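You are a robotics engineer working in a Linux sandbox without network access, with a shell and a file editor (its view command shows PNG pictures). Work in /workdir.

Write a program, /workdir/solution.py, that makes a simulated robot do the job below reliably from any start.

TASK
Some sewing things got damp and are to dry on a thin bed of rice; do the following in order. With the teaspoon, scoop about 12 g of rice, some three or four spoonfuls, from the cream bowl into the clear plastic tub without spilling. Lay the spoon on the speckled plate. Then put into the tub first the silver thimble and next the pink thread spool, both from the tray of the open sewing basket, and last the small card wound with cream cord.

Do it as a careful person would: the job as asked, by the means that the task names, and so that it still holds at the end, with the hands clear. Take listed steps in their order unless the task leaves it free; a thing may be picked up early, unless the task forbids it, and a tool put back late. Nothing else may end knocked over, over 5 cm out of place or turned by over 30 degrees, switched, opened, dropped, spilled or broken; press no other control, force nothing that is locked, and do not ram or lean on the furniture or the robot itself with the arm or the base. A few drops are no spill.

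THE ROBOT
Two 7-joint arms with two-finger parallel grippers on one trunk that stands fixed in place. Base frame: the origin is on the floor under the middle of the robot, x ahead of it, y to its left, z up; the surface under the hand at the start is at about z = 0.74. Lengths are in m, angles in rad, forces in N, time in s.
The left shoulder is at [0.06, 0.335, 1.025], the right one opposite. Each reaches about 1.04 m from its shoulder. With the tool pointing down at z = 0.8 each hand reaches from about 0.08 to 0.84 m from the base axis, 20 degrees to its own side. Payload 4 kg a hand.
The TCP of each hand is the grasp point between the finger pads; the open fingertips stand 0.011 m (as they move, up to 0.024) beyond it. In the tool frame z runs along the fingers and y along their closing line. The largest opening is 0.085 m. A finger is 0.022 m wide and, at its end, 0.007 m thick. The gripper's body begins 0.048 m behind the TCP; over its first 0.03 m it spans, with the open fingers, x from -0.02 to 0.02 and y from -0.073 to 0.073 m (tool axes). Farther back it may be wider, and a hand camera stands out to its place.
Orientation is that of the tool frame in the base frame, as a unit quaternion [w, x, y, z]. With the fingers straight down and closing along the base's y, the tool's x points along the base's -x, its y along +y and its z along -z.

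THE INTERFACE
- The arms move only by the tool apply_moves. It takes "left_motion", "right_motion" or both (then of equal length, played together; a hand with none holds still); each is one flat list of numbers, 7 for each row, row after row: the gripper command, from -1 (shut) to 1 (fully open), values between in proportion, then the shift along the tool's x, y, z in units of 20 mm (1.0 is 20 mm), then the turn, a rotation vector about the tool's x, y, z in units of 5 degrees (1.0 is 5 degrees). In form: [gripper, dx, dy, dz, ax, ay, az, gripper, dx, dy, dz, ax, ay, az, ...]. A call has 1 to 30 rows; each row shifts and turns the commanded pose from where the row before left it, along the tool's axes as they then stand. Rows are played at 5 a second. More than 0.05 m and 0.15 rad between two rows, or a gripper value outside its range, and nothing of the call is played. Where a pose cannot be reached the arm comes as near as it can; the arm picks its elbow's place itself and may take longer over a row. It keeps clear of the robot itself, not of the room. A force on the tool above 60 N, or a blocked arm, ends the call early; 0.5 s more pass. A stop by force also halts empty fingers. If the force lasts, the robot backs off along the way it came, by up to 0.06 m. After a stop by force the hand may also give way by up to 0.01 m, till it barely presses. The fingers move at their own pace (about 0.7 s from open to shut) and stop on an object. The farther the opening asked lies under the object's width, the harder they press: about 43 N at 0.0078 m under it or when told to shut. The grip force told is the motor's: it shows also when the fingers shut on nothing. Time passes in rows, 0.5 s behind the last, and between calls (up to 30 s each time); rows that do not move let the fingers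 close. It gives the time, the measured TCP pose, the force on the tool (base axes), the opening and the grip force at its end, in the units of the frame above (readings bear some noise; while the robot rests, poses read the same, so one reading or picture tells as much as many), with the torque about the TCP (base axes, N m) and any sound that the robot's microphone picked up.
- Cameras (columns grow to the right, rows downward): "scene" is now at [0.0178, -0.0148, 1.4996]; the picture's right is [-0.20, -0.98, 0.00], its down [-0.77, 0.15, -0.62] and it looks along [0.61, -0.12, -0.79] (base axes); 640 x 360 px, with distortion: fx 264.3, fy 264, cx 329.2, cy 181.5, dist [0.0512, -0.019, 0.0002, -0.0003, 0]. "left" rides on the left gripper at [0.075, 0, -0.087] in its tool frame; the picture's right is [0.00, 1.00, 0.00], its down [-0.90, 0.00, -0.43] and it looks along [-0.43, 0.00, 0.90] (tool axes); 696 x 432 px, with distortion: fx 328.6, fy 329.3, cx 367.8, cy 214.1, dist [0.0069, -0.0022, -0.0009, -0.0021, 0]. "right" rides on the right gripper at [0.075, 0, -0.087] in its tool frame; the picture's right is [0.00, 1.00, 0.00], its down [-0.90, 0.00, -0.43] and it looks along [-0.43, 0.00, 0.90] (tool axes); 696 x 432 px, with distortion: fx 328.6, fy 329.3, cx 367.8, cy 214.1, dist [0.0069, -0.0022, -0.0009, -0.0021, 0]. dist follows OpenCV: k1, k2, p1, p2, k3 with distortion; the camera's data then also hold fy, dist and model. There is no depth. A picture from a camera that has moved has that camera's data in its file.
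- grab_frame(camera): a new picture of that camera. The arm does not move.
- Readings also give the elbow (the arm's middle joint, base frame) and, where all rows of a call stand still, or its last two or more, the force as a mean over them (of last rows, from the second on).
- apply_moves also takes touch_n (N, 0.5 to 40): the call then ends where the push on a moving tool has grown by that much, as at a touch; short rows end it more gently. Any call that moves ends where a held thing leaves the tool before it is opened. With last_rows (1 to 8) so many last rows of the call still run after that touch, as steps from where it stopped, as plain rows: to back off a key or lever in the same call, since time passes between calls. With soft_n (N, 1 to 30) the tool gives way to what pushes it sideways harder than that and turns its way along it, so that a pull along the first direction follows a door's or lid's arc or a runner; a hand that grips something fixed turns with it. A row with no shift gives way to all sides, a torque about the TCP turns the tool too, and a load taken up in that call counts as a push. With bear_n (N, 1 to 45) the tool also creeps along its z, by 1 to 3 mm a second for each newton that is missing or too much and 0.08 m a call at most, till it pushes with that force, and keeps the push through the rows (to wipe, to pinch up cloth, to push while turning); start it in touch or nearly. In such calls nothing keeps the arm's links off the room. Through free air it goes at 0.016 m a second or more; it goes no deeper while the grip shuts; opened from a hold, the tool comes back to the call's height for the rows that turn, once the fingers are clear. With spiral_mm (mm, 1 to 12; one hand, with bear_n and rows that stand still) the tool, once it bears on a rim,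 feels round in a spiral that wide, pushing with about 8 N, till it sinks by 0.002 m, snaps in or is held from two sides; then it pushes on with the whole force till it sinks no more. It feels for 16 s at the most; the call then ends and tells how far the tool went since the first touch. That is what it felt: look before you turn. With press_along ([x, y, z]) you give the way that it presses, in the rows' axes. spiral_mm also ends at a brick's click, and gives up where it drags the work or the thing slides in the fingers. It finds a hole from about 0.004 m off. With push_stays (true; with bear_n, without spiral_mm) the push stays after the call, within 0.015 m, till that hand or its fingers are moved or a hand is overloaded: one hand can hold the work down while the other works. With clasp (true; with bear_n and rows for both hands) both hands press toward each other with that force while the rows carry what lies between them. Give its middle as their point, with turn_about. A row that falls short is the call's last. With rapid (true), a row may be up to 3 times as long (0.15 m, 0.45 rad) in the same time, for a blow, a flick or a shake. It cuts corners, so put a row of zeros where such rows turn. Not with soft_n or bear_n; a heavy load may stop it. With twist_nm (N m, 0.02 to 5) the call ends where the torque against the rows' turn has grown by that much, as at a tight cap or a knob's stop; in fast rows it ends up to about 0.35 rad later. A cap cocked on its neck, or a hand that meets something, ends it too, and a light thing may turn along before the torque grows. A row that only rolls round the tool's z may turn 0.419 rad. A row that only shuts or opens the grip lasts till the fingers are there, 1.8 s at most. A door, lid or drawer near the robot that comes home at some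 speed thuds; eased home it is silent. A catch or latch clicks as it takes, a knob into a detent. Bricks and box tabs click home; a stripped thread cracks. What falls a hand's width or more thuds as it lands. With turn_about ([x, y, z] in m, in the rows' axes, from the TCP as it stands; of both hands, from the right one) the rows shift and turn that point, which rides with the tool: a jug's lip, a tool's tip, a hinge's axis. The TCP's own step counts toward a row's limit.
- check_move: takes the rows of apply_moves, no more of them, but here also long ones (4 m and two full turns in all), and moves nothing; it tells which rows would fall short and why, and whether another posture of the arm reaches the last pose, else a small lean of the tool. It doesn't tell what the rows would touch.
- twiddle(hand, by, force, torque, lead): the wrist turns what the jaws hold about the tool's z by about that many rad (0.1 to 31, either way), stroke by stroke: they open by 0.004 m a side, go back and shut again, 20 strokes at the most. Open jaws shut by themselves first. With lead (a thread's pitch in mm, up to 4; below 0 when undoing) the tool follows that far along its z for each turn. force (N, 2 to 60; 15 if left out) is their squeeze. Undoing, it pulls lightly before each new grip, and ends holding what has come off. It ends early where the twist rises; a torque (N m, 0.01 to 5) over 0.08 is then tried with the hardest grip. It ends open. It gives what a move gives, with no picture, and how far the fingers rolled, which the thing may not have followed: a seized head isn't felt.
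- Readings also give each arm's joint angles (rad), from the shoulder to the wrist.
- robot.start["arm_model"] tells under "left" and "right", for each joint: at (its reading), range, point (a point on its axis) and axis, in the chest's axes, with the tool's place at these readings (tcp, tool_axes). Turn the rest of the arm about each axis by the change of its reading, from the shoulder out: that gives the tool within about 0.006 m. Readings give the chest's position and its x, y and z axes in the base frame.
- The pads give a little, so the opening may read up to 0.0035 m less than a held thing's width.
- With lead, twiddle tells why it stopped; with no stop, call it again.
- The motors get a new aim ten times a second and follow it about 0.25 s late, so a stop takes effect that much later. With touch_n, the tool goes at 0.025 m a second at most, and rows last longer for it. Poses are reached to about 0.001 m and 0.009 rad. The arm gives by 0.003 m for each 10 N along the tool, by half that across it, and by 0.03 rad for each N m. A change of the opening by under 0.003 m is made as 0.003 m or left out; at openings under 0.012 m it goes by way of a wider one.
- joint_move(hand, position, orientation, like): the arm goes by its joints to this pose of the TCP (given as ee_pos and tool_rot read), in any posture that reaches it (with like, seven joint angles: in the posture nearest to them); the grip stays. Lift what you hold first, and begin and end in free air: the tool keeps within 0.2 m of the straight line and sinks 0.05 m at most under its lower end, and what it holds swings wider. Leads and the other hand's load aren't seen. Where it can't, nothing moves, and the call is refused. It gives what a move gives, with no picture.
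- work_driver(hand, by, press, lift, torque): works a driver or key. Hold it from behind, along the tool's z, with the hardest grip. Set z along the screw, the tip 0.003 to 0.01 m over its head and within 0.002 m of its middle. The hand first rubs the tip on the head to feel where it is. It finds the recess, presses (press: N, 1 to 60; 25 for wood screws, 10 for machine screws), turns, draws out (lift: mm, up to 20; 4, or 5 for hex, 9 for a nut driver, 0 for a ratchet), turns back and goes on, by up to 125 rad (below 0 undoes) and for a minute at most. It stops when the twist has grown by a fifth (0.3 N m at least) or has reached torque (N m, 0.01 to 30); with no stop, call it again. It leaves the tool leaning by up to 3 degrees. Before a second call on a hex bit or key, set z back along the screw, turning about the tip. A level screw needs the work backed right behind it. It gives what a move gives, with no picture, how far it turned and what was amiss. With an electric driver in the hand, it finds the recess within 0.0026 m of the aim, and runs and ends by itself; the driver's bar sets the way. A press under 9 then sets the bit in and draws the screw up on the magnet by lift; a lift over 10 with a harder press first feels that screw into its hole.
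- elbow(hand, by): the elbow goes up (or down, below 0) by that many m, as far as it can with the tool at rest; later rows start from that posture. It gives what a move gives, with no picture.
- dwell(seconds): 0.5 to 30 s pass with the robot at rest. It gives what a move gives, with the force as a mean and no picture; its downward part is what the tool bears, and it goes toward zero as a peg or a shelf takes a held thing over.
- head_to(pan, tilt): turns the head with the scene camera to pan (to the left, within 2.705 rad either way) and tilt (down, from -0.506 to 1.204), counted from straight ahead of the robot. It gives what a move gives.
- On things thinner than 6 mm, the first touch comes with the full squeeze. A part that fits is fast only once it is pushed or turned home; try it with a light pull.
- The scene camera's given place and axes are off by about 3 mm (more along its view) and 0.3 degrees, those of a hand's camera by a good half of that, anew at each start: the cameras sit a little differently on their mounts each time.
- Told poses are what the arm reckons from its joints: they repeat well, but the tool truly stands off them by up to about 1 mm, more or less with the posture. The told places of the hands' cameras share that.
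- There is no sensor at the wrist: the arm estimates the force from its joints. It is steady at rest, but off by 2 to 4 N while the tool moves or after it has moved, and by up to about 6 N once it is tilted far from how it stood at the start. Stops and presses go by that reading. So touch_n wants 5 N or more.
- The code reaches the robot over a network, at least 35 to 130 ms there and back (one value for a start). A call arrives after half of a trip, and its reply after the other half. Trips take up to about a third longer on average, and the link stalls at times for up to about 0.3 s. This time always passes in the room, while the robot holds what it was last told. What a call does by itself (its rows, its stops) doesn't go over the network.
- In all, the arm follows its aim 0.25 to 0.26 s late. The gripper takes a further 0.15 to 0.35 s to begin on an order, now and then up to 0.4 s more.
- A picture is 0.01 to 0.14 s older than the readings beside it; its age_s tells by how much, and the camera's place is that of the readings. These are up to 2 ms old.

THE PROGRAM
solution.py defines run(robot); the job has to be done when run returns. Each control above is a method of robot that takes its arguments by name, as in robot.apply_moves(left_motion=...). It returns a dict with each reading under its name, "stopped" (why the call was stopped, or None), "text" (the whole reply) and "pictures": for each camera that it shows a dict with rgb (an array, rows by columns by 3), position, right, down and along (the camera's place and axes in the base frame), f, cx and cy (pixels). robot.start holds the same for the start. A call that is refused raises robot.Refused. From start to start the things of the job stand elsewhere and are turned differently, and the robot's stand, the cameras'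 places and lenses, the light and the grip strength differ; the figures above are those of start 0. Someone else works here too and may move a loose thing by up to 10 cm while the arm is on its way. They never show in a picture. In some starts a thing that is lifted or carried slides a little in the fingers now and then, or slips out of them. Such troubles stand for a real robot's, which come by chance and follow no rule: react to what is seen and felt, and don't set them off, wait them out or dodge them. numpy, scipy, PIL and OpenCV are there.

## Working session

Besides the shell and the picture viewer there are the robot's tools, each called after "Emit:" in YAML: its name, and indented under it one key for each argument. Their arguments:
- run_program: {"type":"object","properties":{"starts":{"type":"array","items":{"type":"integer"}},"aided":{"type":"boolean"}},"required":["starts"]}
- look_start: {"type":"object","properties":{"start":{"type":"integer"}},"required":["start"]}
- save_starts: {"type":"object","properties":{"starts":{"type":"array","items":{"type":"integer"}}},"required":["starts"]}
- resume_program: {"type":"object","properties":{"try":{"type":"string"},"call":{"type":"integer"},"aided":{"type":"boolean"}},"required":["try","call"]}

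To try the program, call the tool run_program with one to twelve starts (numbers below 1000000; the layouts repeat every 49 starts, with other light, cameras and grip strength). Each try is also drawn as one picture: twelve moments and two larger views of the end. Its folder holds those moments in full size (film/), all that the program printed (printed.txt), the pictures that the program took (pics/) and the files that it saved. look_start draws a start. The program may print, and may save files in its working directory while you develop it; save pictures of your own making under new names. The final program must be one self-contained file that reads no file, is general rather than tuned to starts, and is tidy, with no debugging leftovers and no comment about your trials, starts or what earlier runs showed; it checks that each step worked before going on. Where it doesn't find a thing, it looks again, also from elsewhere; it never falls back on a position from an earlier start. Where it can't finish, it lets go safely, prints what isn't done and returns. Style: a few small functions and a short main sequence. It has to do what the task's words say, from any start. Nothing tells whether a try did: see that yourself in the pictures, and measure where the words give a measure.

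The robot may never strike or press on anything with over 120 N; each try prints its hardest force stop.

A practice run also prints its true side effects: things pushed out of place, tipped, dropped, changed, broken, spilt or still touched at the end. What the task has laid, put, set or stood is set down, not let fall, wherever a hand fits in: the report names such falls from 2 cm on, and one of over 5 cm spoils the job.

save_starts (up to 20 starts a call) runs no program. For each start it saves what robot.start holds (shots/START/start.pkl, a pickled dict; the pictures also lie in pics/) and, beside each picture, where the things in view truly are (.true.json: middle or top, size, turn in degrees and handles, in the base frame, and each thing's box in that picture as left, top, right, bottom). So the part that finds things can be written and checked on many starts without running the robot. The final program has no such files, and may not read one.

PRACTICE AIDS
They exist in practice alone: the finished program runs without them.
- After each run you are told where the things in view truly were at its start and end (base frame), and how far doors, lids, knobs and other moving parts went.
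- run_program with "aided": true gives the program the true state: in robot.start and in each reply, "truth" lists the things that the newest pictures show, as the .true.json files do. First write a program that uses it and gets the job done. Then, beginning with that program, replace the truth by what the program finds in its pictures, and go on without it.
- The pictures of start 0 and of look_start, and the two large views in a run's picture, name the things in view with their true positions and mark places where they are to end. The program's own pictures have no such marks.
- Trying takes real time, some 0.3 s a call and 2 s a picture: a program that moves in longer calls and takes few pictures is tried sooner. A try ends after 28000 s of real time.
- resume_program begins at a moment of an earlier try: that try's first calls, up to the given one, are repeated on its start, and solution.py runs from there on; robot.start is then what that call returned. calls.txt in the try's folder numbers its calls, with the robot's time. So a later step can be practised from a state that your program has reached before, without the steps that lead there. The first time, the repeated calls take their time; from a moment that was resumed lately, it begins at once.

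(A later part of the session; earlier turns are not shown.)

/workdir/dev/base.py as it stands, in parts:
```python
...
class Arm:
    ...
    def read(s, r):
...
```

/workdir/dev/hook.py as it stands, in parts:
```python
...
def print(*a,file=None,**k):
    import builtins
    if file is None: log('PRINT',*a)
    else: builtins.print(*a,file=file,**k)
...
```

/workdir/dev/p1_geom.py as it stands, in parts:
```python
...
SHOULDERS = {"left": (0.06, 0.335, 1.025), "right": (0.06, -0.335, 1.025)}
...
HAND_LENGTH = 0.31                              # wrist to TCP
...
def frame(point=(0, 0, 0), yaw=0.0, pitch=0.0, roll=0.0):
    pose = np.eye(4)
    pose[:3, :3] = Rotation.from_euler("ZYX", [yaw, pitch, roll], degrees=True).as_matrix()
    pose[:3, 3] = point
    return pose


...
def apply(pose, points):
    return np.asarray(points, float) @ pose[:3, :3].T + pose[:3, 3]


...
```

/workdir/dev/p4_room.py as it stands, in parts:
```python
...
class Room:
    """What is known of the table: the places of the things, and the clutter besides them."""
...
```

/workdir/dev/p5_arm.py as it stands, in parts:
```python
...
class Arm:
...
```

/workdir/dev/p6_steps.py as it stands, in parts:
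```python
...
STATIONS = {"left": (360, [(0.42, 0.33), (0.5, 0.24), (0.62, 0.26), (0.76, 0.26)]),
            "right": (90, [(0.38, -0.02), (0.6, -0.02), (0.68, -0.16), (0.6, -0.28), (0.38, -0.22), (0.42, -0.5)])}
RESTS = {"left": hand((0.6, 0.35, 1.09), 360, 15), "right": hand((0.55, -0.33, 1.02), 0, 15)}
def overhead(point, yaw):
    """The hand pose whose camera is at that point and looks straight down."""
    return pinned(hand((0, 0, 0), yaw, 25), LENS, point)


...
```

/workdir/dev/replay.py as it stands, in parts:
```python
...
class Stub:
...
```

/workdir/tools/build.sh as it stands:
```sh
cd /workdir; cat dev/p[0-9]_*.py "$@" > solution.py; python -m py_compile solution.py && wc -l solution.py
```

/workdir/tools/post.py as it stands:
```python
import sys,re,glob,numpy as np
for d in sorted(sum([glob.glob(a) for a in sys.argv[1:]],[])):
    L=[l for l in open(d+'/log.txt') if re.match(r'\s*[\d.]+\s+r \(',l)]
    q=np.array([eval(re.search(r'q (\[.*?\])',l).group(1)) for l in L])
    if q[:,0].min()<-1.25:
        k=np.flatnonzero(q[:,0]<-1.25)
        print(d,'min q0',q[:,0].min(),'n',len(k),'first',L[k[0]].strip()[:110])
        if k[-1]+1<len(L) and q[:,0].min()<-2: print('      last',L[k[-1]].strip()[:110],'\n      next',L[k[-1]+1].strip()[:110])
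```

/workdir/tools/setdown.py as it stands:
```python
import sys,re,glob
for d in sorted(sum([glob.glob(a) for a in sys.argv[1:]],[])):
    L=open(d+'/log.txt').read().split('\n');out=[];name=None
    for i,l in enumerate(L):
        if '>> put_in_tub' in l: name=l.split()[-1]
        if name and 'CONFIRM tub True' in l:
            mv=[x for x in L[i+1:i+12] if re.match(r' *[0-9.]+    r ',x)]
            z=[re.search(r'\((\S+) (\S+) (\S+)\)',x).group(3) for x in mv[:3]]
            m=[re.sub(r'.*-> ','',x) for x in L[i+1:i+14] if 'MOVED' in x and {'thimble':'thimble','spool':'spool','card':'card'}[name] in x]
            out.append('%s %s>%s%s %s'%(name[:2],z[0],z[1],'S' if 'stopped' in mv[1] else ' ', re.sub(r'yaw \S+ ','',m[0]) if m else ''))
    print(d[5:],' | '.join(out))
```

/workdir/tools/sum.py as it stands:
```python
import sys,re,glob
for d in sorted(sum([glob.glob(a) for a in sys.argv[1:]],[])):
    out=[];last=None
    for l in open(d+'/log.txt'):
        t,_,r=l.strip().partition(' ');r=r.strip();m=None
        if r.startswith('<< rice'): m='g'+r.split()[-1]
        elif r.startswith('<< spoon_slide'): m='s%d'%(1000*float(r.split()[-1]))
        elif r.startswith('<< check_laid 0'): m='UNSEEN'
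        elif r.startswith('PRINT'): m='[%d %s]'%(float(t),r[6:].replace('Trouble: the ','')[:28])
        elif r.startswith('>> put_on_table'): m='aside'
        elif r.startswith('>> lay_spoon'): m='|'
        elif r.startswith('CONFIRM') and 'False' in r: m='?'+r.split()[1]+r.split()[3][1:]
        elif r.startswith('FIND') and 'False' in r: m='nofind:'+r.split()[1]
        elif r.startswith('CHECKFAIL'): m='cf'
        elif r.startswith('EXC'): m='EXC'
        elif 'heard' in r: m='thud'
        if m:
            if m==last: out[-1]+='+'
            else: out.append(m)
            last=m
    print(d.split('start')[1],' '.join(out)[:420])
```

Emit:
run_program:
  starts: [57,59,58,60,61,62,63,64,65,66,67,68]
  aided: true

```text
start 57: the program ran to its end; ended at 210 s after 283 calls; force stops 0; side effects: none; picture: runs/034_start57/film.png
truly, at the start (base frame, m): teaspoon middle [0.415, 0.053, 0.747], turned 11.0 degrees; cereal bowl middle [0.64, -0.15, 0.774], turned 90.0 degrees; notions tub middle [0.82, -0.13, 0.765], turned 90.0 degrees; plate middle [0.441, -0.44, 0.753], turned 28.0 degrees; card of piping cord middle [0.563, -0.02, 0.755], turned -9.0 degrees; drinking glass middle [0.455, -0.128, 0.814], turned 90.0 degrees; starch can cap middle [0.548, 0.392, 0.864], turned 100.0 degrees; steam iron middle [0.71, 0.219, 0.863], turned -81.0 degrees; steam iron cord middle [0.478, 0.322, 0.749]; starch can middle [0.548, 0.392, 0.803], turned 100.0 degrees; thread spool middle [0.7, 0.325, 0.825], turned 90.0 degrees; thread spool middle [0.655, 0.412, 0.825], turned 90.0 degrees; steam iron plug middle [0.38, 0.557, 0.875], turned 0.0 degrees; notions tray middle [0.74, 0.369, 0.821], turned 90.0 degrees
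truly, at the end (base frame, m): teaspoon middle [0.415, 0.053, 0.747], turned 11.0 degrees; cereal bowl middle [0.64, -0.15, 0.774], turned 90.0 degrees; notions tub middle [0.82, -0.13, 0.765], turned 90.0 degrees; plate middle [0.441, -0.44, 0.753], turned 28.0 degrees; thimble middle [0.775, 0.425, 0.82], turned 90.0 degrees; thread spool middle [0.835, 0.4, 0.825], turned 90.0 degrees; card of piping cord middle [0.563, -0.02, 0.755], turned -9.0 degrees; starch can cap middle [0.548, 0.392, 0.864], turned 100.0 degrees; sewing basket lid middle [0.74, 0.511, 0.914], turned to 108.0 degrees (shut 0.0, open 108.0); thread spool middle [0.655, 0.412, 0.825], turned 90.0 degrees; thread spool middle [0.7, 0.325, 0.825], turned 90.0 degrees; steam iron middle [0.71, 0.219, 0.863], turned -81.0 degrees; starch can middle [0.548, 0.392, 0.803], turned 100.0 degrees; drinking glass middle [0.455, -0.128, 0.814], turned 90.0 degrees; notions tray middle [0.74, 0.369, 0.821], turned 90.0 degrees; elastic roll middle [0.815, 0.322, 0.824], turned 90.0 degrees
truly, parts that move: sewing basket lid turns from 0 (shut) to 108 (open) degrees: 108 at the start, 108 to 108 on the way, 108 at the end; basket handle turns from -116 (shut) to 116 (open) degrees: 116 at the start, 116 to 116 on the way, 116 at the end; steam iron heat dial turns from 0 (shut) to 270 (open) degrees: 0 at the start, 0 to 0 on the way, 0 at the end

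start 59: the program ran to its end; ended at 211 s after 283 calls; force stops 0; side effects: none; picture: runs/034_start59/film.png
truly, at the start (base frame, m): teaspoon middle [0.475, -0.023, 0.747], turned -98.0 degrees; cereal bowl middle [0.64, -0.2, 0.774], turned 90.0 degrees; notions tub middle [0.82, -0.18, 0.765], turned 90.0 degrees; plate middle [0.451, -0.432, 0.753], turned 170.0 degrees; thimble middle [0.775, 0.375, 0.82], turned 90.0 degrees; thread spool middle [0.835, 0.35, 0.825], turned 90.0 degrees; card of piping cord middle [0.548, 0.042, 0.755], turned -168.0 degrees; starch can cap middle [0.548, 0.342, 0.864], turned 100.0 degrees; steam iron middle [0.71, 0.169, 0.863], turned -81.0 degrees; drinking glass middle [0.455, -0.178, 0.814], turned 90.0 degrees; thread spool middle [0.7, 0.275, 0.825], turned 90.0 degrees; starch can middle [0.548, 0.342, 0.803], turned 100.0 degrees; steam iron cord middle [0.478, 0.272, 0.749]; thread spool middle [0.655, 0.362, 0.825], turned 90.0 degrees; notions tray middle [0.74, 0.319, 0.821], turned 90.0 degrees; sewing basket middle [0.74, 0.319, 0.784], turned 90.0 degrees
truly, at the end (base frame, m): teaspoon middle [0.475, -0.023, 0.747], turned -98.0 degrees; cereal bowl middle [0.64, -0.2, 0.774], turned 90.0 degrees; notions tub middle [0.82, -0.18, 0.765], turned 90.0 degrees; plate middle [0.451, -0.432, 0.753], turned 170.0 degrees; thimble middle [0.775, 0.375, 0.82], turned 90.0 degrees; thread spool middle [0.835, 0.35, 0.825], turned 90.0 degrees; card of piping cord middle [0.548, 0.042, 0.755], turned -168.0 degrees; starch can cap middle [0.548, 0.342, 0.864], turned 100.0 degrees; sewing basket lid middle [0.74, 0.461, 0.914], turned to 108.0 degrees (shut 0.0, open 108.0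); thread spool middle [0.655, 0.362, 0.825], turned 90.0 degrees; drinking glass middle [0.455, -0.178, 0.814], turned 90.0 degrees; thread spool middle [0.7, 0.275, 0.825], turned 90.0 degrees; starch can middle [0.548, 0.342, 0.803], turned 100.0 degrees; notions tray middle [0.74, 0.319, 0.821], turned 90.0 degrees; steam iron middle [0.71, 0.169, 0.863], turned -81.0 degrees; steam iron heat dial middle [0.713, 0.169, 0.828], turned to 0.0 degrees (shut 0.0, open 270.0)
truly, parts that move: sewing basket lid turns from 0 (shut) to 108 (open) degrees: 108 at the start, 108 to 108 on the way, 108 at the end; steam iron heat dial turns from 0 (shut) to 270 (open) degrees: 0 at the start, 0 to 0 on the way, 0 at the end

start 58: the program ran to its end; ended at 226 s after 283 calls; force stops 0; side effects: none; picture: runs/034_start58/film.png
truly, at the start (base frame, m): teaspoon middle [0.289, -0.041, 0.747], turned -77.0 degrees; cereal bowl middle [0.59, -0.2, 0.774], turned 90.0 degrees; notions tub middle [0.77, -0.18, 0.765], turned 90.0 degrees; plate middle [0.359, -0.496, 0.753], turned 175.0 degrees; thimble middle [0.725, 0.375, 0.82], turned 90.0 degrees; thread spool middle [0.785, 0.35, 0.825], turned 90.0 degrees; card of piping cord middle [0.495, 0.018, 0.755], turned 79.0 degrees; drinking glass middle [0.405, -0.178, 0.814], turned 90.0 degrees; steam iron middle [0.66, 0.169, 0.863], turned -81.0 degrees; starch can cap middle [0.498, 0.342, 0.864], turned 100.0 degrees; thread spool middle [0.65, 0.275, 0.825], turned 90.0 degrees; starch can middle [0.498, 0.342, 0.803], turned 100.0 degrees; steam iron cord middle [0.428, 0.272, 0.749]; thread spool middle [0.605, 0.362, 0.825], turned 90.0 degrees; notions tray middle [0.69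, 0.319, 0.821], turned 90.0 degrees
truly, at the end (base frame, m): teaspoon middle [0.289, -0.041, 0.747], turned -77.0 degrees; cereal bowl middle [0.59, -0.2, 0.774], turned 90.0 degrees; notions tub middle [0.77, -0.18, 0.765], turned 90.0 degrees; plate middle [0.359, -0.496, 0.753], turned 175.0 degrees; thimble middle [0.725, 0.375, 0.82], turned 90.0 degrees; thread spool middle [0.785, 0.35, 0.825], turned 90.0 degrees; card of piping cord middle [0.495, 0.018, 0.755], turned 79.0 degrees; sewing basket lid middle [0.69, 0.461, 0.914], turned to 108.0 degrees (shut 0.0, open 108.0); starch can cap middle [0.498, 0.342, 0.864], turned 100.0 degrees; thread spool middle [0.605, 0.362, 0.825], turned 90.0 degrees; thread spool middle [0.65, 0.275, 0.825], turned 90.0 degrees; notions tray middle [0.69, 0.319, 0.821], turned 90.0 degrees; drinking glass middle [0.405, -0.178, 0.814], turned 90.0 degrees; starch can middle [0.498, 0.342, 0.803], turned 100.0 degrees; steam iron middle [0.66, 0.169, 0.863], turned -81.0 degrees; elastic roll middle [0.765, 0.272, 0.824], turned 90.0 degrees
truly, parts that move: sewing basket lid turns from 0 (shut) to 108 (open) degrees: 108 at the start, 108 to 108 on the way, 108 at the end; steam iron heat dial turns from 0 (shut) to 270 (open) degrees: 0 at the start, 0 to 0 on the way, 0 at the end

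start 60: the program ran to its end; ended at 215 s after 283 calls; force stops 0; side effects: none; picture: runs/034_start60/film.png
truly, at the start (base frame, m): teaspoon middle [0.33, -0.006, 0.747], turned 61.0 degrees; cereal bowl middle [0.59, -0.2, 0.774], turned 90.0 degrees; notions tub middle [0.77, -0.18, 0.765], turned 90.0 degrees; plate middle [0.357, -0.445, 0.753], turned 106.0 degrees; thimble middle [0.725, 0.375, 0.82], turned 90.0 degrees; thread spool middle [0.785, 0.35, 0.825], turned 90.0 degrees; card of piping cord middle [0.516, -0.046, 0.755], turned -142.0 degrees; steam iron middle [0.66, 0.169, 0.863], turned -81.0 degrees; starch can cap middle [0.498, 0.342, 0.864], turned 100.0 degrees; thread spool middle [0.65, 0.275, 0.825], turned 90.0 degrees; drinking glass middle [0.405, -0.178, 0.814], turned 90.0 degrees; starch can middle [0.498, 0.342, 0.803], turned 100.0 degrees; thread spool middle [0.605, 0.362, 0.825], turned 90.0 degrees; notions tray middle [0.69, 0.319, 0.821], turned 90.0 degrees; steam iron cord middle [0.428, 0.272, 0.749]; elastic roll middle [0.765, 0.272, 0.824], turned 90.0 degrees
truly, at the end (base frame, m): teaspoon middle [0.33, -0.006, 0.747], turned 61.0 degrees; cereal bowl middle [0.59, -0.2, 0.774], turned 90.0 degrees; notions tub middle [0.77, -0.18, 0.765], turned 90.0 degrees; plate middle [0.357, -0.445, 0.753], turned 106.0 degrees; thimble middle [0.725, 0.375, 0.82], turned 90.0 degrees; thread spool middle [0.785, 0.35, 0.825], turned 90.0 degrees; card of piping cord middle [0.516, -0.046, 0.755], turned -142.0 degrees; sewing basket lid middle [0.69, 0.461, 0.914], turned to 108.0 degrees (shut 0.0, open 108.0); starch can cap middle [0.498, 0.342, 0.864], turned 100.0 degrees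; thread spool middle [0.605, 0.362, 0.825], turned 90.0 degrees; thread spool middle [0.65, 0.275, 0.825], turned 90.0 degrees; notions tray middle [0.69, 0.319, 0.821], turned 90.0 degrees; drinking glass middle [0.405, -0.178, 0.814], turned 90.0 degrees; starch can middle [0.498, 0.342, 0.803], turned 100.0 degrees; steam iron middle [0.66, 0.169, 0.863], turned -81.0 degrees; elastic roll middle [0.765, 0.272, 0.824], turned 90.0 degrees
truly, parts that move: sewing basket lid turns from 0 (shut) to 108 (open) degrees: 108 at the start, 108 to 108 on the way, 108 at the end; steam iron heat dial turns from 0 (shut) to 270 (open) degrees: 0 at the start, 0 to 0 on the way, 0 at the end

start 61: the program ran to its end; ended at 211 s after 283 calls; force stops 0; side effects: none; picture: runs/034_start61/film.png
truly, at the start (base frame, m): teaspoon middle [0.456, -0.004, 0.747], turned -143.0 degrees; cereal bowl middle [0.64, -0.2, 0.774], turned 90.0 degrees; notions tub middle [0.82, -0.18, 0.765], turned 90.0 degrees; plate middle [0.403, -0.437, 0.753], turned 94.0 degrees; thimble middle [0.775, 0.375, 0.82], turned 90.0 degrees; thread spool middle [0.835, 0.35, 0.825], turned 90.0 degrees; card of piping cord middle [0.6, 0.028, 0.755], turned 110.0 degrees; starch can cap middle [0.548, 0.342, 0.864], turned 100.0 degrees; drinking glass middle [0.455, -0.178, 0.814], turned 90.0 degrees; steam iron middle [0.71, 0.168, 0.863], turned -81.0 degrees; starch can middle [0.548, 0.342, 0.803], turned 100.0 degrees; steam iron cord middle [0.478, 0.272, 0.749]; thread spool middle [0.7, 0.275, 0.825], turned 90.0 degrees; thread spool middle [0.655, 0.362, 0.825], turned 90.0 degrees; notions tray middle [0.74, 0.319, 0.821], turned 90.0 degrees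; steam iron plug middle [0.38, 0.507, 0.875], turned 0.0 degrees
truly, at the end (base frame, m): teaspoon middle [0.456, -0.004, 0.747], turned -143.0 degrees; cereal bowl middle [0.64, -0.2, 0.774], turned 90.0 degrees; notions tub middle [0.82, -0.18, 0.765], turned 90.0 degrees; plate middle [0.403, -0.437, 0.753], turned 94.0 degrees; thimble middle [0.775, 0.375, 0.82], turned 90.0 degrees; thread spool middle [0.835, 0.35, 0.825], turned 90.0 degrees; card of piping cord middle [0.6, 0.028, 0.755], turned 110.0 degrees; starch can cap middle [0.548, 0.342, 0.864], turned 100.0 degrees; sewing basket lid middle [0.74, 0.46, 0.914], turned to 108.0 degrees (shut 0.0, open 108.0); thread spool middle [0.655, 0.362, 0.825], turned 90.0 degrees; drinking glass middle [0.455, -0.178, 0.814], turned 90.0 degrees; thread spool middle [0.7, 0.275, 0.825], turned 90.0 degrees; starch can middle [0.548, 0.342, 0.803], turned 100.0 degrees; notions tray middle [0.74, 0.319, 0.821], turned 90.0 degrees; steam iron middle [0.71, 0.168, 0.863], turned -81.0 degrees; steam iron heat dial middle [0.713, 0.169, 0.828], turned to 0.0 degrees (shut 0.0, open 270.0)
truly, parts that move: sewing basket lid turns from 0 (shut) to 108 (open) degrees: 108 at the start, 108 to 108 on the way, 108 at the end; steam iron heat dial turns from 0 (shut) to 270 (open) degrees: 0 at the start, 0 to 0 on the way, 0 at the end

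start 62: the program ran to its end; ended at 215 s after 284 calls; force stops 0; side effects: none; picture: runs/034_start62/film.png
truly, at the start (base frame, m): teaspoon middle [0.303, -0.075, 0.747], turned 62.0 degrees; cereal bowl middle [0.59, -0.15, 0.774], turned 90.0 degrees; notions tub middle [0.77, -0.13, 0.765], turned 90.0 degrees; plate middle [0.382, -0.485, 0.753], turned 12.0 degrees; thread spool middle [0.785, 0.4, 0.825], turned 90.0 degrees; card of piping cord middle [0.483, 0.052, 0.755], turned -97.0 degrees; starch can cap middle [0.498, 0.392, 0.864], turned 100.0 degrees; steam iron middle [0.66, 0.219, 0.863], turned -81.0 degrees; drinking glass middle [0.405, -0.128, 0.814], turned 90.0 degrees; thread spool middle [0.65, 0.325, 0.825], turned 90.0 degrees; starch can middle [0.498, 0.392, 0.803], turned 100.0 degrees; thread spool middle [0.605, 0.412, 0.825], turned 90.0 degrees; steam iron cord middle [0.428, 0.322, 0.749]; notions tray middle [0.69, 0.369, 0.821], turned 90.0 degrees; sewing basket middle [0.69, 0.369, 0.784], turned 90.0 degrees; elastic roll middle [0.765, 0.322, 0.824], turned 90.0 degrees
truly, at the end (base frame, m): teaspoon middle [0.303, -0.075, 0.747], turned 62.0 degrees; cereal bowl middle [0.59, -0.15, 0.774], turned 90.0 degrees; notions tub middle [0.77, -0.13, 0.765], turned 90.0 degrees; plate middle [0.382, -0.485, 0.753], turned 12.0 degrees; thimble middle [0.725, 0.425, 0.82], turned 90.0 degrees; thread spool middle [0.785, 0.4, 0.825], turned 90.0 degrees; card of piping cord middle [0.483, 0.052, 0.755], turned -97.0 degrees; starch can cap middle [0.498, 0.392, 0.864], turned 100.0 degrees; sewing basket lid middle [0.69, 0.511, 0.914], turned to 108.0 degrees (shut 0.0, open 108.0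); thread spool middle [0.65, 0.325, 0.825], turned 90.0 degrees; thread spool middle [0.605, 0.412, 0.825], turned 90.0 degrees; steam iron middle [0.66, 0.219, 0.863], turned -81.0 degrees; notions tray middle [0.69, 0.369, 0.821], turned 90.0 degrees; elastic roll middle [0.765, 0.322, 0.824], turned 90.0 degrees; starch can middle [0.498, 0.392, 0.803], turned 100.0 degrees; drinking glass middle [0.405, -0.128, 0.814], turned 90.0 degrees
truly, parts that move: sewing basket lid turns from 0 (shut) to 108 (open) degrees: 108 at the start, 108 to 108 on the way, 108 at the end; steam iron heat dial turns from 0 (shut) to 270 (open) degrees: 0 at the start, 0 to 0 on the way, 0 at the end; basket handle turns from -116 (shut) to 116 (open) degrees: 116 at the start, 116 to 116 on the way, 116 at the end

start 63: the program ran to its end; ended at 227 s after 283 calls; force stops 0; side effects: none; picture: runs/034_start63/film.png
truly, at the start (base frame, m): teaspoon middle [0.372, -0.033, 0.747], turned -151.0 degrees; cereal bowl middle [0.59, -0.2, 0.774], turned 90.0 degrees; notions tub middle [0.77, -0.18, 0.765], turned 90.0 degrees; plate middle [0.38, -0.428, 0.753], turned -3.0 degrees; thread spool middle [0.785, 0.35, 0.825], turned 90.0 degrees; card of piping cord middle [0.505, -0.004, 0.755], turned -7.0 degrees; drinking glass middle [0.405, -0.178, 0.814], turned 90.0 degrees; starch can cap middle [0.498, 0.342, 0.864], turned 100.0 degrees; steam iron middle [0.66, 0.169, 0.863], turned -81.0 degrees; starch can middle [0.498, 0.342, 0.803], turned 100.0 degrees; steam iron cord middle [0.428, 0.272, 0.749]; thread spool middle [0.65, 0.275, 0.825], turned 90.0 degrees; thread spool middle [0.605, 0.362, 0.825], turned 90.0 degrees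; steam iron plug middle [0.33, 0.507, 0.875], turned 0.0 degrees; notions tray middle [0.69, 0.319, 0.821], turned 90.0 degrees; sewing basket lid middle [0.69, 0.461, 0.914], turned to 108.0 degrees (shut 0.0, open 108.0)
truly, at the end (base frame, m): teaspoon middle [0.372, -0.033, 0.747], turned -151.0 degrees; cereal bowl middle [0.59, -0.2, 0.774], turned 90.0 degrees; notions tub middle [0.77, -0.18, 0.765], turned 90.0 degrees; plate middle [0.38, -0.428, 0.753], turned -3.0 degrees; thimble middle [0.725, 0.375, 0.82], turned 90.0 degrees; thread spool middle [0.785, 0.35, 0.825], turned 90.0 degrees; card of piping cord middle [0.505, -0.004, 0.755], turned -7.0 degrees; sewing basket lid middle [0.69, 0.461, 0.914], turned to 108.0 degrees (shut 0.0, open 108.0); starch can cap middle [0.498, 0.342, 0.864], turned 100.0 degrees; thread spool middle [0.605, 0.362, 0.825], turned 90.0 degrees; thread spool middle [0.65, 0.275, 0.825], turned 90.0 degrees; notions tray middle [0.69, 0.319, 0.821], turned 90.0 degrees; drinking glass middle [0.405, -0.178, 0.814], turned 90.0 degrees; starch can middle [0.498, 0.342, 0.803], turned 100.0 degrees; steam iron middle [0.66, 0.169, 0.863], turned -81.0 degrees; elastic roll middle [0.765, 0.272, 0.824], turned 90.0 degrees
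truly, parts that move: sewing basket lid turns from 0 (shut) to 108 (open) degrees: 108 at the start, 108 to 108 on the way, 108 at the end; steam iron heat dial turns from 0 (shut) to 270 (open) degrees: 0 at the start, 0 to 0 on the way, 0 at the end

start 64: the program ran to its end; ended at 222 s after 283 calls; force stops 0; side effects: none; picture: runs/034_start64/film.png
truly, at the start (base frame, m): teaspoon middle [0.3, -0.023, 0.747], turned -165.0 degrees; cereal bowl middle [0.54, -0.15, 0.774], turned 90.0 degrees; notions tub middle [0.72, -0.13, 0.765], turned 90.0 degrees; plate middle [0.301, -0.427, 0.753], turned 101.0 degrees; thimble middle [0.675, 0.425, 0.82], turned 90.0 degrees; thread spool middle [0.735, 0.4, 0.825], turned 90.0 degrees; card of piping cord middle [0.425, 0.084, 0.755], turned 62.0 degrees; steam iron middle [0.61, 0.219, 0.863], turned -81.0 degrees; starch can cap middle [0.448, 0.392, 0.864], turned 100.0 degrees; thread spool middle [0.6, 0.325, 0.825], turned 90.0 degrees; drinking glass middle [0.355, -0.128, 0.814], turned 90.0 degrees; thread spool middle [0.555, 0.412, 0.825], turned 90.0 degrees; notions tray middle [0.64, 0.369, 0.821], turned 90.0 degrees; starch can middle [0.448, 0.392, 0.803], turned 100.0 degrees; elastic roll middle [0.715, 0.322, 0.824], turned 90.0 degrees; sewing pin middle [0.689, 0.152, 0.763], turned -86.0 degrees
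truly, at the end (base frame, m): teaspoon middle [0.3, -0.023, 0.747], turned -165.0 degrees; cereal bowl middle [0.54, -0.15, 0.774], turned 90.0 degrees; notions tub middle [0.72, -0.13, 0.765], turned 90.0 degrees; plate middle [0.301, -0.427, 0.753], turned 101.0 degrees; thimble middle [0.675, 0.425, 0.82], turned 90.0 degrees; thread spool middle [0.735, 0.4, 0.825], turned 90.0 degrees; card of piping cord middle [0.425, 0.084, 0.755], turned 62.0 degrees; sewing basket lid middle [0.64, 0.511, 0.914], turned to 108.0 degrees (shut 0.0, open 108.0); thread spool middle [0.6, 0.325, 0.825], turned 90.0 degrees; starch can cap middle [0.448, 0.392, 0.864], turned 100.0 degrees; thread spool middle [0.555, 0.412, 0.825], turned 90.0 degrees; notions tray middle [0.64, 0.369, 0.821], turned 90.0 degrees; steam iron middle [0.61, 0.219, 0.863], turned -81.0 degrees; elastic roll middle [0.715, 0.322, 0.824], turned 90.0 degrees; sewing basket middle [0.64, 0.369, 0.784], turned 90.0 degrees; starch can middle [0.448, 0.392, 0.803], turned 100.0 degrees
truly, parts that move: sewing basket lid turns from 0 (shut) to 108 (open) degrees: 108 at the start, 108 to 108 on the way, 108 at the end; steam iron heat dial turns from 0 (shut) to 270 (open) degrees: 0 at the start, 0 to 0 on the way, 0 at the end

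start 65: the program ran to its end; ended at 215 s after 283 calls; force stops 0; side effects: none; picture: runs/034_start65/film.png
truly, at the start (base frame, m): teaspoon middle [0.382, -0.063, 0.747], turned -40.0 degrees; cereal bowl middle [0.59, -0.2, 0.774], turned 90.0 degrees; notions tub middle [0.77, -0.18, 0.765], turned 90.0 degrees; plate middle [0.391, -0.482, 0.753], turned 40.0 degrees; thimble middle [0.725, 0.375, 0.82], turned 90.0 degrees; thread spool middle [0.785, 0.35, 0.825], turned 90.0 degrees; card of piping cord middle [0.43, 0.076, 0.755], turned 113.0 degrees; drinking glass middle [0.405, -0.178, 0.814], turned 90.0 degrees; steam iron middle [0.66, 0.169, 0.863], turned -81.0 degrees; starch can cap middle [0.498, 0.342, 0.864], turned 100.0 degrees; thread spool middle [0.65, 0.275, 0.825], turned 90.0 degrees; starch can middle [0.498, 0.342, 0.803], turned 100.0 degrees; steam iron cord middle [0.428, 0.272, 0.749]; thread spool middle [0.605, 0.362, 0.825], turned 90.0 degrees; notions tray middle [0.69, 0.319, 0.821], turned 90.0 degrees
truly, at the end (base frame, m): teaspoon middle [0.382, -0.063, 0.747], turned -40.0 degrees; cereal bowl middle [0.59, -0.2, 0.774], turned 90.0 degrees; notions tub middle [0.77, -0.18, 0.765], turned 90.0 degrees; plate middle [0.391, -0.482, 0.753], turned 40.0 degrees; thimble middle [0.725, 0.375, 0.82], turned 90.0 degrees; thread spool middle [0.785, 0.35, 0.825], turned 90.0 degrees; card of piping cord middle [0.43, 0.076, 0.755], turned 113.0 degrees; sewing basket lid middle [0.69, 0.461, 0.914], turned to 108.0 degrees (shut 0.0, open 108.0); starch can cap middle [0.498, 0.342, 0.864], turned 100.0 degrees; thread spool middle [0.605, 0.362, 0.825], turned 90.0 degrees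; thread spool middle [0.65, 0.275, 0.825], turned 90.0 degrees; notions tray middle [0.69, 0.319, 0.821], turned 90.0 degrees; drinking glass middle [0.405, -0.178, 0.814], turned 90.0 degrees; starch can middle [0.498, 0.342, 0.803], turned 100.0 degrees; steam iron middle [0.66, 0.169, 0.863], turned -81.0 degrees; elastic roll middle [0.765, 0.272, 0.824], turned 90.0 degrees
truly, parts that move: sewing basket lid turns from 0 (shut) to 108 (open) degrees: 108 at the start, 108 to 108 on the way, 108 at the end; steam iron heat dial turns from 0 (shut) to 270 (open) degrees: 0 at the start, 0 to 0 on the way, 0 at the end

start 66: the program ran to its end; ended at 214 s after 283 calls; force stops 0; side effects: none; picture: runs/034_start66/film.png
truly, at the start (base frame, m): teaspoon middle [0.363, 0.03, 0.747], turned 16.0 degrees; cereal bowl middle [0.64, -0.2, 0.774], turned 90.0 degrees; notions tub middle [0.82, -0.18, 0.765], turned 90.0 degrees; plate middle [0.546, -0.557, 0.753], turned 167.0 degrees; thread spool middle [0.835, 0.35, 0.825], turned 90.0 degrees; card of piping cord middle [0.567, -0.062, 0.755], turned -142.0 degrees; drinking glass middle [0.455, -0.178, 0.814], turned 90.0 degrees; starch can cap middle [0.548, 0.342, 0.864], turned 100.0 degrees; steam iron middle [0.71, 0.169, 0.863], turned -81.0 degrees; steam iron cord middle [0.478, 0.272, 0.749]; starch can middle [0.548, 0.342, 0.803], turned 100.0 degrees; thread spool middle [0.7, 0.275, 0.825], turned 90.0 degrees; thread spool middle [0.655, 0.362, 0.825], turned 90.0 degrees; steam iron plug middle [0.38, 0.507, 0.875], turned 0.0 degrees; notions tray middle [0.74, 0.319, 0.821], turned 90.0 degrees
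truly, at the end (base frame, m): teaspoon middle [0.363, 0.03, 0.747], turned 16.0 degrees; cereal bowl middle [0.64, -0.2, 0.774], turned 90.0 degrees; notions tub middle [0.82, -0.18, 0.765], turned 90.0 degrees; plate middle [0.546, -0.557, 0.753], turned 167.0 degrees; thimble middle [0.775, 0.375, 0.82], turned 90.0 degrees; thread spool middle [0.835, 0.35, 0.825], turned 90.0 degrees; card of piping cord middle [0.567, -0.062, 0.755], turned -142.0 degrees; starch can cap middle [0.548, 0.342, 0.864], turned 100.0 degrees; sewing basket lid middle [0.74, 0.461, 0.914], turned to 108.0 degrees (shut 0.0, open 108.0); thread spool middle [0.655, 0.362, 0.825], turned 90.0 degrees; drinking glass middle [0.455, -0.178, 0.814], turned 90.0 degrees; thread spool middle [0.7, 0.275, 0.825], turned 90.0 degrees; starch can middle [0.548, 0.342, 0.803], turned 100.0 degrees; notions tray middle [0.74, 0.319, 0.821], turned 90.0 degrees; steam iron middle [0.71, 0.169, 0.863], turned -81.0 degrees; steam iron heat dial middle [0.713, 0.169, 0.828], turned to 0.0 degrees (shut 0.0, open 270.0)
truly, parts that move: sewing basket lid turns from 0 (shut) to 108 (open) degrees: 108 at the start, 108 to 108 on the way, 108 at the end; steam iron heat dial turns from 0 (shut) to 270 (open) degrees: 0 at the start, 0 to 0 on the way, 0 at the end

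start 67: the program ran to its end; ended at 217 s after 283 calls; force stops 0; side effects: none; picture: runs/034_start67/film.png
truly, at the start (base frame, m): teaspoon middle [0.331, -0.106, 0.747], turned 179.0 degrees; cereal bowl middle [0.54, -0.2, 0.774], turned 90.0 degrees; notions tub middle [0.72, -0.18, 0.765], turned 90.0 degrees; plate middle [0.35, -0.483, 0.753], turned 167.0 degrees; thimble middle [0.675, 0.375, 0.82], turned 90.0 degrees; thread spool middle [0.735, 0.35, 0.825], turned 90.0 degrees; card of piping cord middle [0.418, -0.006, 0.755], turned 88.0 degrees; starch can cap middle [0.448, 0.342, 0.864], turned 100.0 degrees; drinking glass middle [0.355, -0.178, 0.814], turned 90.0 degrees; steam iron middle [0.61, 0.169, 0.863], turned -81.0 degrees; thread spool middle [0.6, 0.275, 0.825], turned 90.0 degrees; starch can middle [0.448, 0.342, 0.803], turned 100.0 degrees; thread spool middle [0.555, 0.362, 0.825], turned 90.0 degrees; steam iron cord middle [0.378, 0.272, 0.749]; notions tray middle [0.64, 0.319, 0.821], turned 90.0 degrees; sewing basket lid middle [0.64, 0.461, 0.914], turned to 108.0 degrees (shut 0.0, open 108.0)
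truly, at the end (base frame, m): teaspoon middle [0.331, -0.106, 0.747], turned 179.0 degrees; cereal bowl middle [0.54, -0.2, 0.774], turned 90.0 degrees; notions tub middle [0.72, -0.18, 0.765], turned 90.0 degrees; plate middle [0.35, -0.483, 0.753], turned 167.0 degrees; thimble middle [0.675, 0.375, 0.82], turned 90.0 degrees; thread spool middle [0.735, 0.35, 0.825], turned 90.0 degrees; card of piping cord middle [0.418, -0.006, 0.755], turned 88.0 degrees; sewing basket lid middle [0.64, 0.461, 0.914], turned to 108.0 degrees (shut 0.0, open 108.0); starch can cap middle [0.448, 0.342, 0.864], turned 100.0 degrees; thread spool middle [0.555, 0.362, 0.825], turned 90.0 degrees; thread spool middle [0.6, 0.275, 0.825], turned 90.0 degrees; notions tray middle [0.64, 0.319, 0.821], turned 90.0 degrees; elastic roll middle [0.715, 0.272, 0.824], turned 90.0 degrees; steam iron middle [0.61, 0.169, 0.863], turned -81.0 degrees; sewing basket middle [0.64, 0.319, 0.784], turned 90.0 degrees; basket handle middle [0.64, 0.409, 0.772], turned to 116.0 degrees (shut -116.0, open 116.0)
truly, parts that move: sewing basket lid turns from 0 (shut) to 108 (open) degrees: 108 at the start, 108 to 108 on the way, 108 at the end; steam iron heat dial turns from 0 (shut) to 270 (open) degrees: 0 at the start, 0 to 0 on the way, 0 at the end; basket handle turns from -116 (shut) to 116 (open) degrees: 116 at the start, 116 to 116 on the way, 116 at the end

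start 68: the program ran to its end; ended at 210 s after 283 calls; force stops 0; side effects: none; picture: runs/034_start68/film.png
truly, at the start (base frame, m): teaspoon middle [0.346, -0.066, 0.747], turned 171.0 degrees; cereal bowl middle [0.59, -0.2, 0.774], turned 90.0 degrees; notions tub middle [0.77, -0.18, 0.765], turned 90.0 degrees; plate middle [0.362, -0.525, 0.753], turned -24.0 degrees; thimble middle [0.725, 0.375, 0.82], turned 90.0 degrees; thread spool middle [0.785, 0.35, 0.825], turned 90.0 degrees; card of piping cord middle [0.519, 0.045, 0.755], turned 34.0 degrees; drinking glass middle [0.405, -0.178, 0.814], turned 90.0 degrees; starch can cap middle [0.498, 0.342, 0.864], turned 100.0 degrees; steam iron middle [0.66, 0.169, 0.863], turned -81.0 degrees; starch can middle [0.498, 0.342, 0.803], turned 100.0 degrees; thread spool middle [0.65, 0.275, 0.825], turned 90.0 degrees; steam iron cord middle [0.428, 0.272, 0.749]; thread spool middle [0.605, 0.362, 0.825], turned 90.0 degrees; notions tray middle [0.69, 0.319, 0.821], turned 90.0 degrees; steam iron plug middle [0.33, 0.507, 0.875], turned 0.0 degrees
truly, at the end (base frame, m): teaspoon middle [0.346, -0.066, 0.747], turned 171.0 degrees; cereal bowl middle [0.59, -0.2, 0.774], turned 90.0 degrees; notions tub middle [0.77, -0.18, 0.765], turned 90.0 degrees; plate middle [0.362, -0.525, 0.753], turned -24.0 degrees; thimble middle [0.725, 0.375, 0.82], turned 90.0 degrees; thread spool middle [0.785, 0.35, 0.825], turned 90.0 degrees; card of piping cord middle [0.519, 0.045, 0.755], turned 34.0 degrees; sewing basket lid middle [0.69, 0.461, 0.914], turned to 108.0 degrees (shut 0.0, open 108.0); starch can cap middle [0.498, 0.342, 0.864], turned 100.0 degrees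; thread spool middle [0.605, 0.362, 0.825], turned 90.0 degrees; thread spool middle [0.65, 0.275, 0.825], turned 90.0 degrees; notions tray middle [0.69, 0.319, 0.821], turned 90.0 degrees; drinking glass middle [0.405, -0.178, 0.814], turned 90.0 degrees; starch can middle [0.498, 0.342, 0.803], turned 100.0 degrees; steam iron middle [0.66, 0.169, 0.863], turned -81.0 degrees; elastic roll middle [0.765, 0.272, 0.824], turned 90.0 degrees
truly, parts that move: sewing basket lid turns from 0 (shut) to 108 (open) degrees: 108 at the start, 108 to 108 on the way, 108 at the end; steam iron heat dial turns from 0 (shut) to 270 (open) degrees: 0 at the start, 0 to 0 on the way, 0 at the end; basket handle turns from -116 (shut) to 116 (open) degrees: 116 at the start, 116 to 116 on the way, 116 at the end
```

```bash
cd /workdir && python tools/sum.py 'runs/034*'; python tools/setdown.py 'runs/034*'; python tools/post.py 'runs/034*'
```

```text
57 [37 right hand has no room.] [71 right hand has no room.] [104 right hand has no room.] [138 right hand has no room.] [172 right hand has no room.] [205 right hand has no room.] [209 Not done: finding the things]
58 [40 right hand has no room.] [76 right hand has no room.] [113 right hand has no room.] [149 right hand has no room.] [185 right hand has no room.] [221 right hand has no room.] [225 Not done: finding the things]
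59 [38 right hand has no room.] [72 right hand has no room.] [105 right hand has no room.] [139 right hand has no room.] [173 right hand has no room.] [207 right hand has no room.] [211 Not done: finding the things]
60 [38 right hand has no room.] [73 right hand has no room.] [107 right hand has no room.] [142 right hand has no room.] [176 right hand has no room.] [211 right hand has no room.] [215 Not done: finding the things]
61 [38 right hand has no room.] [72 right hand has no room.] [106 right hand has no room.] [139 right hand has no room.] [173 right hand has no room.] [207 right hand has no room.] [211 Not done: finding the things]
62 [40 right hand has no room.] [74 right hand has no room.] [108 right hand has no room.] [141 right hand has no room.] [175 right hand has no room.] [210 right hand has no room.] [214 Not done: finding the things]
63 [40 right hand has no room.] [76 right hand has no room.] [113 right hand has no room.] [150 right hand has no room.] [186 right hand has no room.] [223 right hand has no room.] [227 Not done: finding the things]
64 [40 right hand has no room.] [76 right hand has no room.] [111 right hand has no room.] [146 right hand has no room.] [182 right hand has no room.] [217 right hand has no room.] [221 Not done: finding the things]
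65 [38 right hand has no room.] [73 right hand has no room.] [107 right hand has no room.] [142 right hand has no room.] [176 right hand has no room.] [211 right hand has no room.] [215 Not done: finding the things]
66 [38 right hand has no room.] [73 right hand has no room.] [107 right hand has no room.] [141 right hand has no room.] [175 right hand has no room.] [209 right hand has no room.] [213 Not done: finding the things]
67 [39 right hand has no room.] [74 right hand has no room.] [108 right hand has no room.] [143 right hand has no room.] [178 right hand has no room.] [213 right hand has no room.] [217 Not done: finding the things]
68 [38 right hand has no room.] [71 right hand has no room.] [105 right hand has no room.] [139 right hand has no room.] [172 right hand has no room.] [206 right hand has no room.] [210 Not done: finding the things]
034_start57 
034_start58 
034_start59 
034_start60 
034_start61 
034_start62 
034_start63 
034_start64 
034_start65 
034_start66 
034_start67 
034_start68 
```

```bash
cd /workdir && rm -rf runs/034_start*/v*.pkl && cat > dev/t64.py <<'E'
exec(open('/workdir/dev/replay.py').read())
room=Room();st=Stub()
for side in ('left','right'):
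    arm=Arm(st,side,room);yaw,stations=STATIONS[side]
    for s in stations+([(.66,-.14),(.65,-.16)] if side=='right' else []):
        out=[]
        for shift in ((0, 0), (-0.03, -0.04), (-0.06, 0.01)):
            P=[overhead((*np.add(s,shift),1.2),yaw)@frame((0,d,0)) for d in (-.02,.02)]
            out.append('%.3f %s'%(max(np.linalg.norm(apply(p,(0,0,-HAND_LENGTH))-SHOULDERS[side]) for p in P),all(map(arm.in_reach,P))))
        print(side,s,out)
E
python dev/t64.py
```

```text
left (0.42, 0.33) ['0.399 True', '0.389 True', '0.373 True']
left (0.5, 0.24) ['0.458 True', '0.452 True', '0.422 True']
left (0.62, 0.26) ['0.535 True', '0.522 True', '0.491 True']
left (0.76, 0.26) ['0.646 True', '0.629 True', '0.596 True']
right (0.38, -0.02) ['0.508 True', '0.478 True', '0.474 True']
right (0.6, -0.02) ['0.675 True', '0.643 True', '0.629 True']
right (0.68, -0.16) ['0.727 False', '0.702 True', '0.675 True']
right (0.6, -0.28) ['0.667 True', '0.650 True', '0.615 True']
right (0.38, -0.22) ['0.487 True', '0.472 True', '0.446 True']
right (0.42, -0.5) ['0.609 True', '0.614 True', '0.568 True']
right (0.66, -0.14) ['0.710 True', '0.684 True', '0.659 True']
right (0.65, -0.16) ['0.701 True', '0.676 True', '0.650 True']
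```

```bash
cd /workdir && sed -i 's/(0.68, -0.16), (0.6, -0.28)/(0.66, -0.14), (0.6, -0.28)/' dev/p6_steps.py && sh tools/build.sh dev/hook.py; sed -i 's/\[:18\]/[:20]/; s/v18\*/v[12][08]_[!s]*/' dev/replay.py; grep -n "20\]\|v\[12" dev/replay.py
```

```text
1091 solution.py
18:    P=Vs(run+'/v*survey.pkl')[:20];room=Room()
22:    d=pickle.load(open(sorted(glob.glob(run+'/v[12][08]_[!s]*'))[0],'rb'))
```

Emit:
run_program:
  starts: [59,57]
  aided: true

```text
start 59: the program ran to its end; ended at 364 s after 269 calls; force stops 0; side effects: none; picture: runs/035_start59/film.png
truly, at the start (base frame, m): teaspoon middle [0.475, -0.023, 0.747], turned -98.0 degrees; cereal bowl middle [0.64, -0.2, 0.774], turned 90.0 degrees; notions tub middle [0.82, -0.18, 0.765], turned 90.0 degrees; plate middle [0.451, -0.432, 0.753], turned 170.0 degrees; thimble middle [0.775, 0.375, 0.82], turned 90.0 degrees; thread spool middle [0.835, 0.35, 0.825], turned 90.0 degrees; card of piping cord middle [0.548, 0.042, 0.755], turned -168.0 degrees; starch can cap middle [0.548, 0.342, 0.864], turned 100.0 degrees; steam iron middle [0.71, 0.169, 0.863], turned -81.0 degrees; drinking glass middle [0.455, -0.178, 0.814], turned 90.0 degrees; thread spool middle [0.7, 0.275, 0.825], turned 90.0 degrees; starch can middle [0.548, 0.342, 0.803], turned 100.0 degrees; steam iron cord middle [0.478, 0.272, 0.749]; thread spool middle [0.655, 0.362, 0.825], turned 90.0 degrees; notions tray middle [0.74, 0.319, 0.821], turned 90.0 degrees; sewing basket middle [0.74, 0.319, 0.784], turned 90.0 degrees
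truly, at the end (base frame, m): teaspoon middle [0.453, -0.433, 0.754], turned -60.0 degrees; cereal bowl middle [0.64, -0.2, 0.774], turned 90.0 degrees; notions tub middle [0.819, -0.179, 0.765], turned 92.0 degrees; plate middle [0.451, -0.432, 0.753], turned 170.0 degrees; thread spool middle [0.841, -0.147, 0.761], turned 73.0 degrees; card of piping cord middle [0.821, -0.197, 0.764], turned -179.0 degrees; starch can cap middle [0.548, 0.342, 0.864], turned 100.0 degrees; sewing basket lid middle [0.74, 0.461, 0.914], turned to 108.0 degrees (shut 0.0, open 108.0); thread spool middle [0.655, 0.362, 0.825], turned 90.0 degrees; drinking glass middle [0.455, -0.178, 0.814], turned 90.0 degrees; thread spool middle [0.7, 0.275, 0.825], turned 90.0 degrees; starch can middle [0.548, 0.342, 0.803], turned 100.0 degrees; notions tray middle [0.74, 0.319, 0.821], turned 90.0 degrees; steam iron middle [0.71, 0.169, 0.863], turned -81.0 degrees; steam iron plug middle [0.38, 0.507, 0.875], turned 0.0 degrees; sewing basket middle [0.74, 0.319, 0.784], turned 90.0 degrees
truly, parts that move: sewing basket lid turns from 0 (shut) to 108 (open) degrees: 108 at the start, 108 to 108 on the way, 108 at the end; steam iron heat dial turns from 0 (shut) to 270 (open) degrees: 0 at the start, 0 to 0 on the way, 0 at the end; basket handle turns from -116 (shut) to 116 (open) degrees: 116 at the start, 116 to 116 on the way, 116 at the end

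start 57: the program ran to its end; ended at 381 s after 290 calls; force stops 0; side effects: none; picture: runs/035_start57/film.png
truly, at the start (base frame, m): teaspoon middle [0.415, 0.053, 0.747], turned 11.0 degrees; cereal bowl middle [0.64, -0.15, 0.774], turned 90.0 degrees; notions tub middle [0.82, -0.13, 0.765], turned 90.0 degrees; plate middle [0.441, -0.44, 0.753], turned 28.0 degrees; card of piping cord middle [0.563, -0.02, 0.755], turned -9.0 degrees; drinking glass middle [0.455, -0.128, 0.814], turned 90.0 degrees; starch can cap middle [0.548, 0.392, 0.864], turned 100.0 degrees; steam iron middle [0.71, 0.219, 0.863], turned -81.0 degrees; steam iron cord middle [0.478, 0.322, 0.749]; starch can middle [0.548, 0.392, 0.803], turned 100.0 degrees; thread spool middle [0.7, 0.325, 0.825], turned 90.0 degrees; thread spool middle [0.655, 0.412, 0.825], turned 90.0 degrees; steam iron plug middle [0.38, 0.557, 0.875], turned 0.0 degrees; notions tray middle [0.74, 0.369, 0.821], turned 90.0 degrees
truly, at the end (base frame, m): teaspoon middle [0.437, -0.437, 0.755], turned -93.0 degrees; cereal bowl middle [0.64, -0.15, 0.774], turned 90.0 degrees; notions tub middle [0.815, -0.123, 0.765], turned 93.0 degrees; plate middle [0.441, -0.44, 0.753], turned 28.0 degrees; thread spool middle [0.83, -0.09, 0.761], turned 166.0 degrees; card of piping cord middle [0.814, -0.138, 0.765], turned 2.0 degrees; starch can cap middle [0.548, 0.392, 0.864], turned 100.0 degrees; sewing basket lid middle [0.74, 0.511, 0.914], turned to 108.0 degrees (shut 0.0, open 108.0); thread spool middle [0.655, 0.412, 0.825], turned 90.0 degrees; thread spool middle [0.7, 0.325, 0.825], turned 90.0 degrees; steam iron middle [0.71, 0.219, 0.863], turned -81.0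 degrees; starch can middle [0.548, 0.392, 0.803], turned 100.0 degrees; drinking glass middle [0.455, -0.128, 0.814], turned 90.0 degrees; notions tray middle [0.74, 0.369, 0.821], turned 90.0 degrees; elastic roll middle [0.815, 0.322, 0.824], turned 90.0 degrees; sewing basket middle [0.74, 0.369, 0.784], turned 90.0 degrees
truly, parts that move: sewing basket lid turns from 0 (shut) to 108 (open) degrees: 108 at the start, 108 to 108 on the way, 108 at the end; basket handle turns from -116 (shut) to 116 (open) degrees: 116 at the start, 116 to 116 on the way, 116 at the end; steam iron heat dial turns from 0 (shut) to 270 (open) degrees: 0 at the start, 0 to 0 on the way, 0 at the end
```

```bash
cd /workdir && python tools/sum.py 'runs/035*'; python tools/setdown.py 'runs/035*'; grep -h FIND runs/035_start57/log.txt | head -7; awk '$1>290 && $1<345' runs/035_start59/log.txt | grep -v " r (" | cut -c1-130 | tail -32
```

```text
57 ?spoon0.07 g4.5 s20 aside g8.6 s9 g11.5 | aside+
59 aside g5.1 s2 g7.6 s2 g12.3 | aside+
035_start57 th 851>806  (797 -88 757) tilt 7 | sp 859>815  (831 -88 761) tilt 7 | ca 849>802  (814 -138 765) tilt 5
035_start59 th 850>806  (803 -138 758) tilt 15 | sp 860>814  (840 -143 761) tilt 9 | ca 848>803  (821 -197 764) tilt 6
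  54.4 FIND bowl True 0.93 (-3 -2) cpu 0
  54.4 FIND tub True 0.67 (-5 -3) -0 cpu 1
  54.4 FIND plate True 0.83 (-1 -2) cpu 0
  54.4 FIND spoon True 0.59 (-0 -3) -0 cpu 4
  54.4 FIND card True 0.36 (-2 -3) 1 cpu 1
  54.4 FIND glass True 0.20 (1 -2) cpu 0
  54.4 FIND tray True 0.46 (4 -4) -180 cpu 2
 290.2    l (830 350 873) yaw 15 gap 0.0431 elb (422 316 1239) q [0.1, 1.0, 0.1, 0.8, -0.0, 1.0, -0.2] 
 292.0    l (828 350 850) yaw 15 gap 0.0431 elb (425 313 1233) q [0.1, 1.1, 0.1, 0.8, -0.0, 0.9, -0.3] 
 293.6    l (828 350 850) yaw 15 gap 0.0276 elb (425 313 1233) q [0.1, 1.1, 0.1, 0.8, -0.0, 0.9, -0.3] 
 295.0    l (830 350 902) yaw 15 gap 0.0276 elb (418 316 1245) q [0.1, 1.0, 0.1, 0.7, -0.0, 1.1, -0.2] 
 295.0 >> put_on_table
 298.1    l (604 244 919) yaw 6 gap 0.0276 elb (249 274 1396) q [0.3, 0.5, 0.1, 1.7, 0.1, 0.6, -0.3] 
 300.3    l (400 110 887) yaw 0 gap 0.0276 elb (139 226 1425) q [1.0, 0.3, 0.3, 2.2, 0.4, 0.4, -1.0] 
 301.2    l (401 110 819) yaw 0 gap 0.0276 elb (172 163 1395) q [1.0, 0.5, 0.3, 2.3, 0.4, 0.2, -1.1] 
 302.0    l (401 110 805) yaw -0 gap 0.0276 elb (177 146 1385) q [1.0, 0.5, 0.4, 2.3, 0.4, 0.1, -1.1] 
 304.4    l (401 110 780) yaw -0 gap 0.0276 elb (188 120 1366) q [1.0, 0.6, 0.4, 2.3, 0.4, 0.0, -1.1] ['stopped in row 8 (left han
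 305.5    l (401 110 780) yaw -0 gap 0.0348 elb (188 120 1366) q [1.0, 0.6, 0.4, 2.3, 0.4, 0.0, -1.1] 
 306.9    l (401 110 811) yaw -0 gap 0.0348 elb (174 152 1389) q [1.0, 0.5, 0.4, 2.3, 0.4, 0.1, -1.1] 
 307.6    l (400 111 820) yaw -0 gap 0.0348 elb (169 162 1395) q [1.0, 0.5, 0.4, 2.3, 0.4, 0.2, -1.1] 
 310.0    l (516 252 978) yaw 0 gap 0.0348 elb (160 313 1433) q [0.2, 0.2, 0.0, 1.9, 0.1, 0.7, -0.3] 
 311.7    l (599 352 1089) yaw 0 gap 0.0348 elb (206 338 1419) q [-0.0, 0.4, 0.1, 1.3, -0.0, 1.2, 0.1] 
 311.7 >> pick spool
 316.9 MOVED thread spool (835 350 825) -> (408 111 755) yaw 74.0 tilt 0
 316.9 CONFIRM spool True 0.98 (-2 1)
 326.2 MOVED thimble (803 -138 758) -> (803 -130 757) yaw 7.0 tilt 15
 326.2 INHAND 45 spool off (2 -1 0) tilt 1 vs 0
 326.2 CONFIRM tub True 0.76 (-1 1) 0
 336.1 MOVED notions tub (818 -177 765) -> (820 -174 765) yaw 92.0 tilt 0
 336.1 MOVED thimble (803 -130 757) -> (805 -127 757) yaw 9.0 tilt 15
 336.1 MOVED thread spool (762 -143 873) -> (840 -143 761) yaw 74.0 tilt 9
 336.1 >> put_in_tub card
 336.1 >> pick card
 340.4 CONFIRM card True 0.73 (-1 1) 0
```

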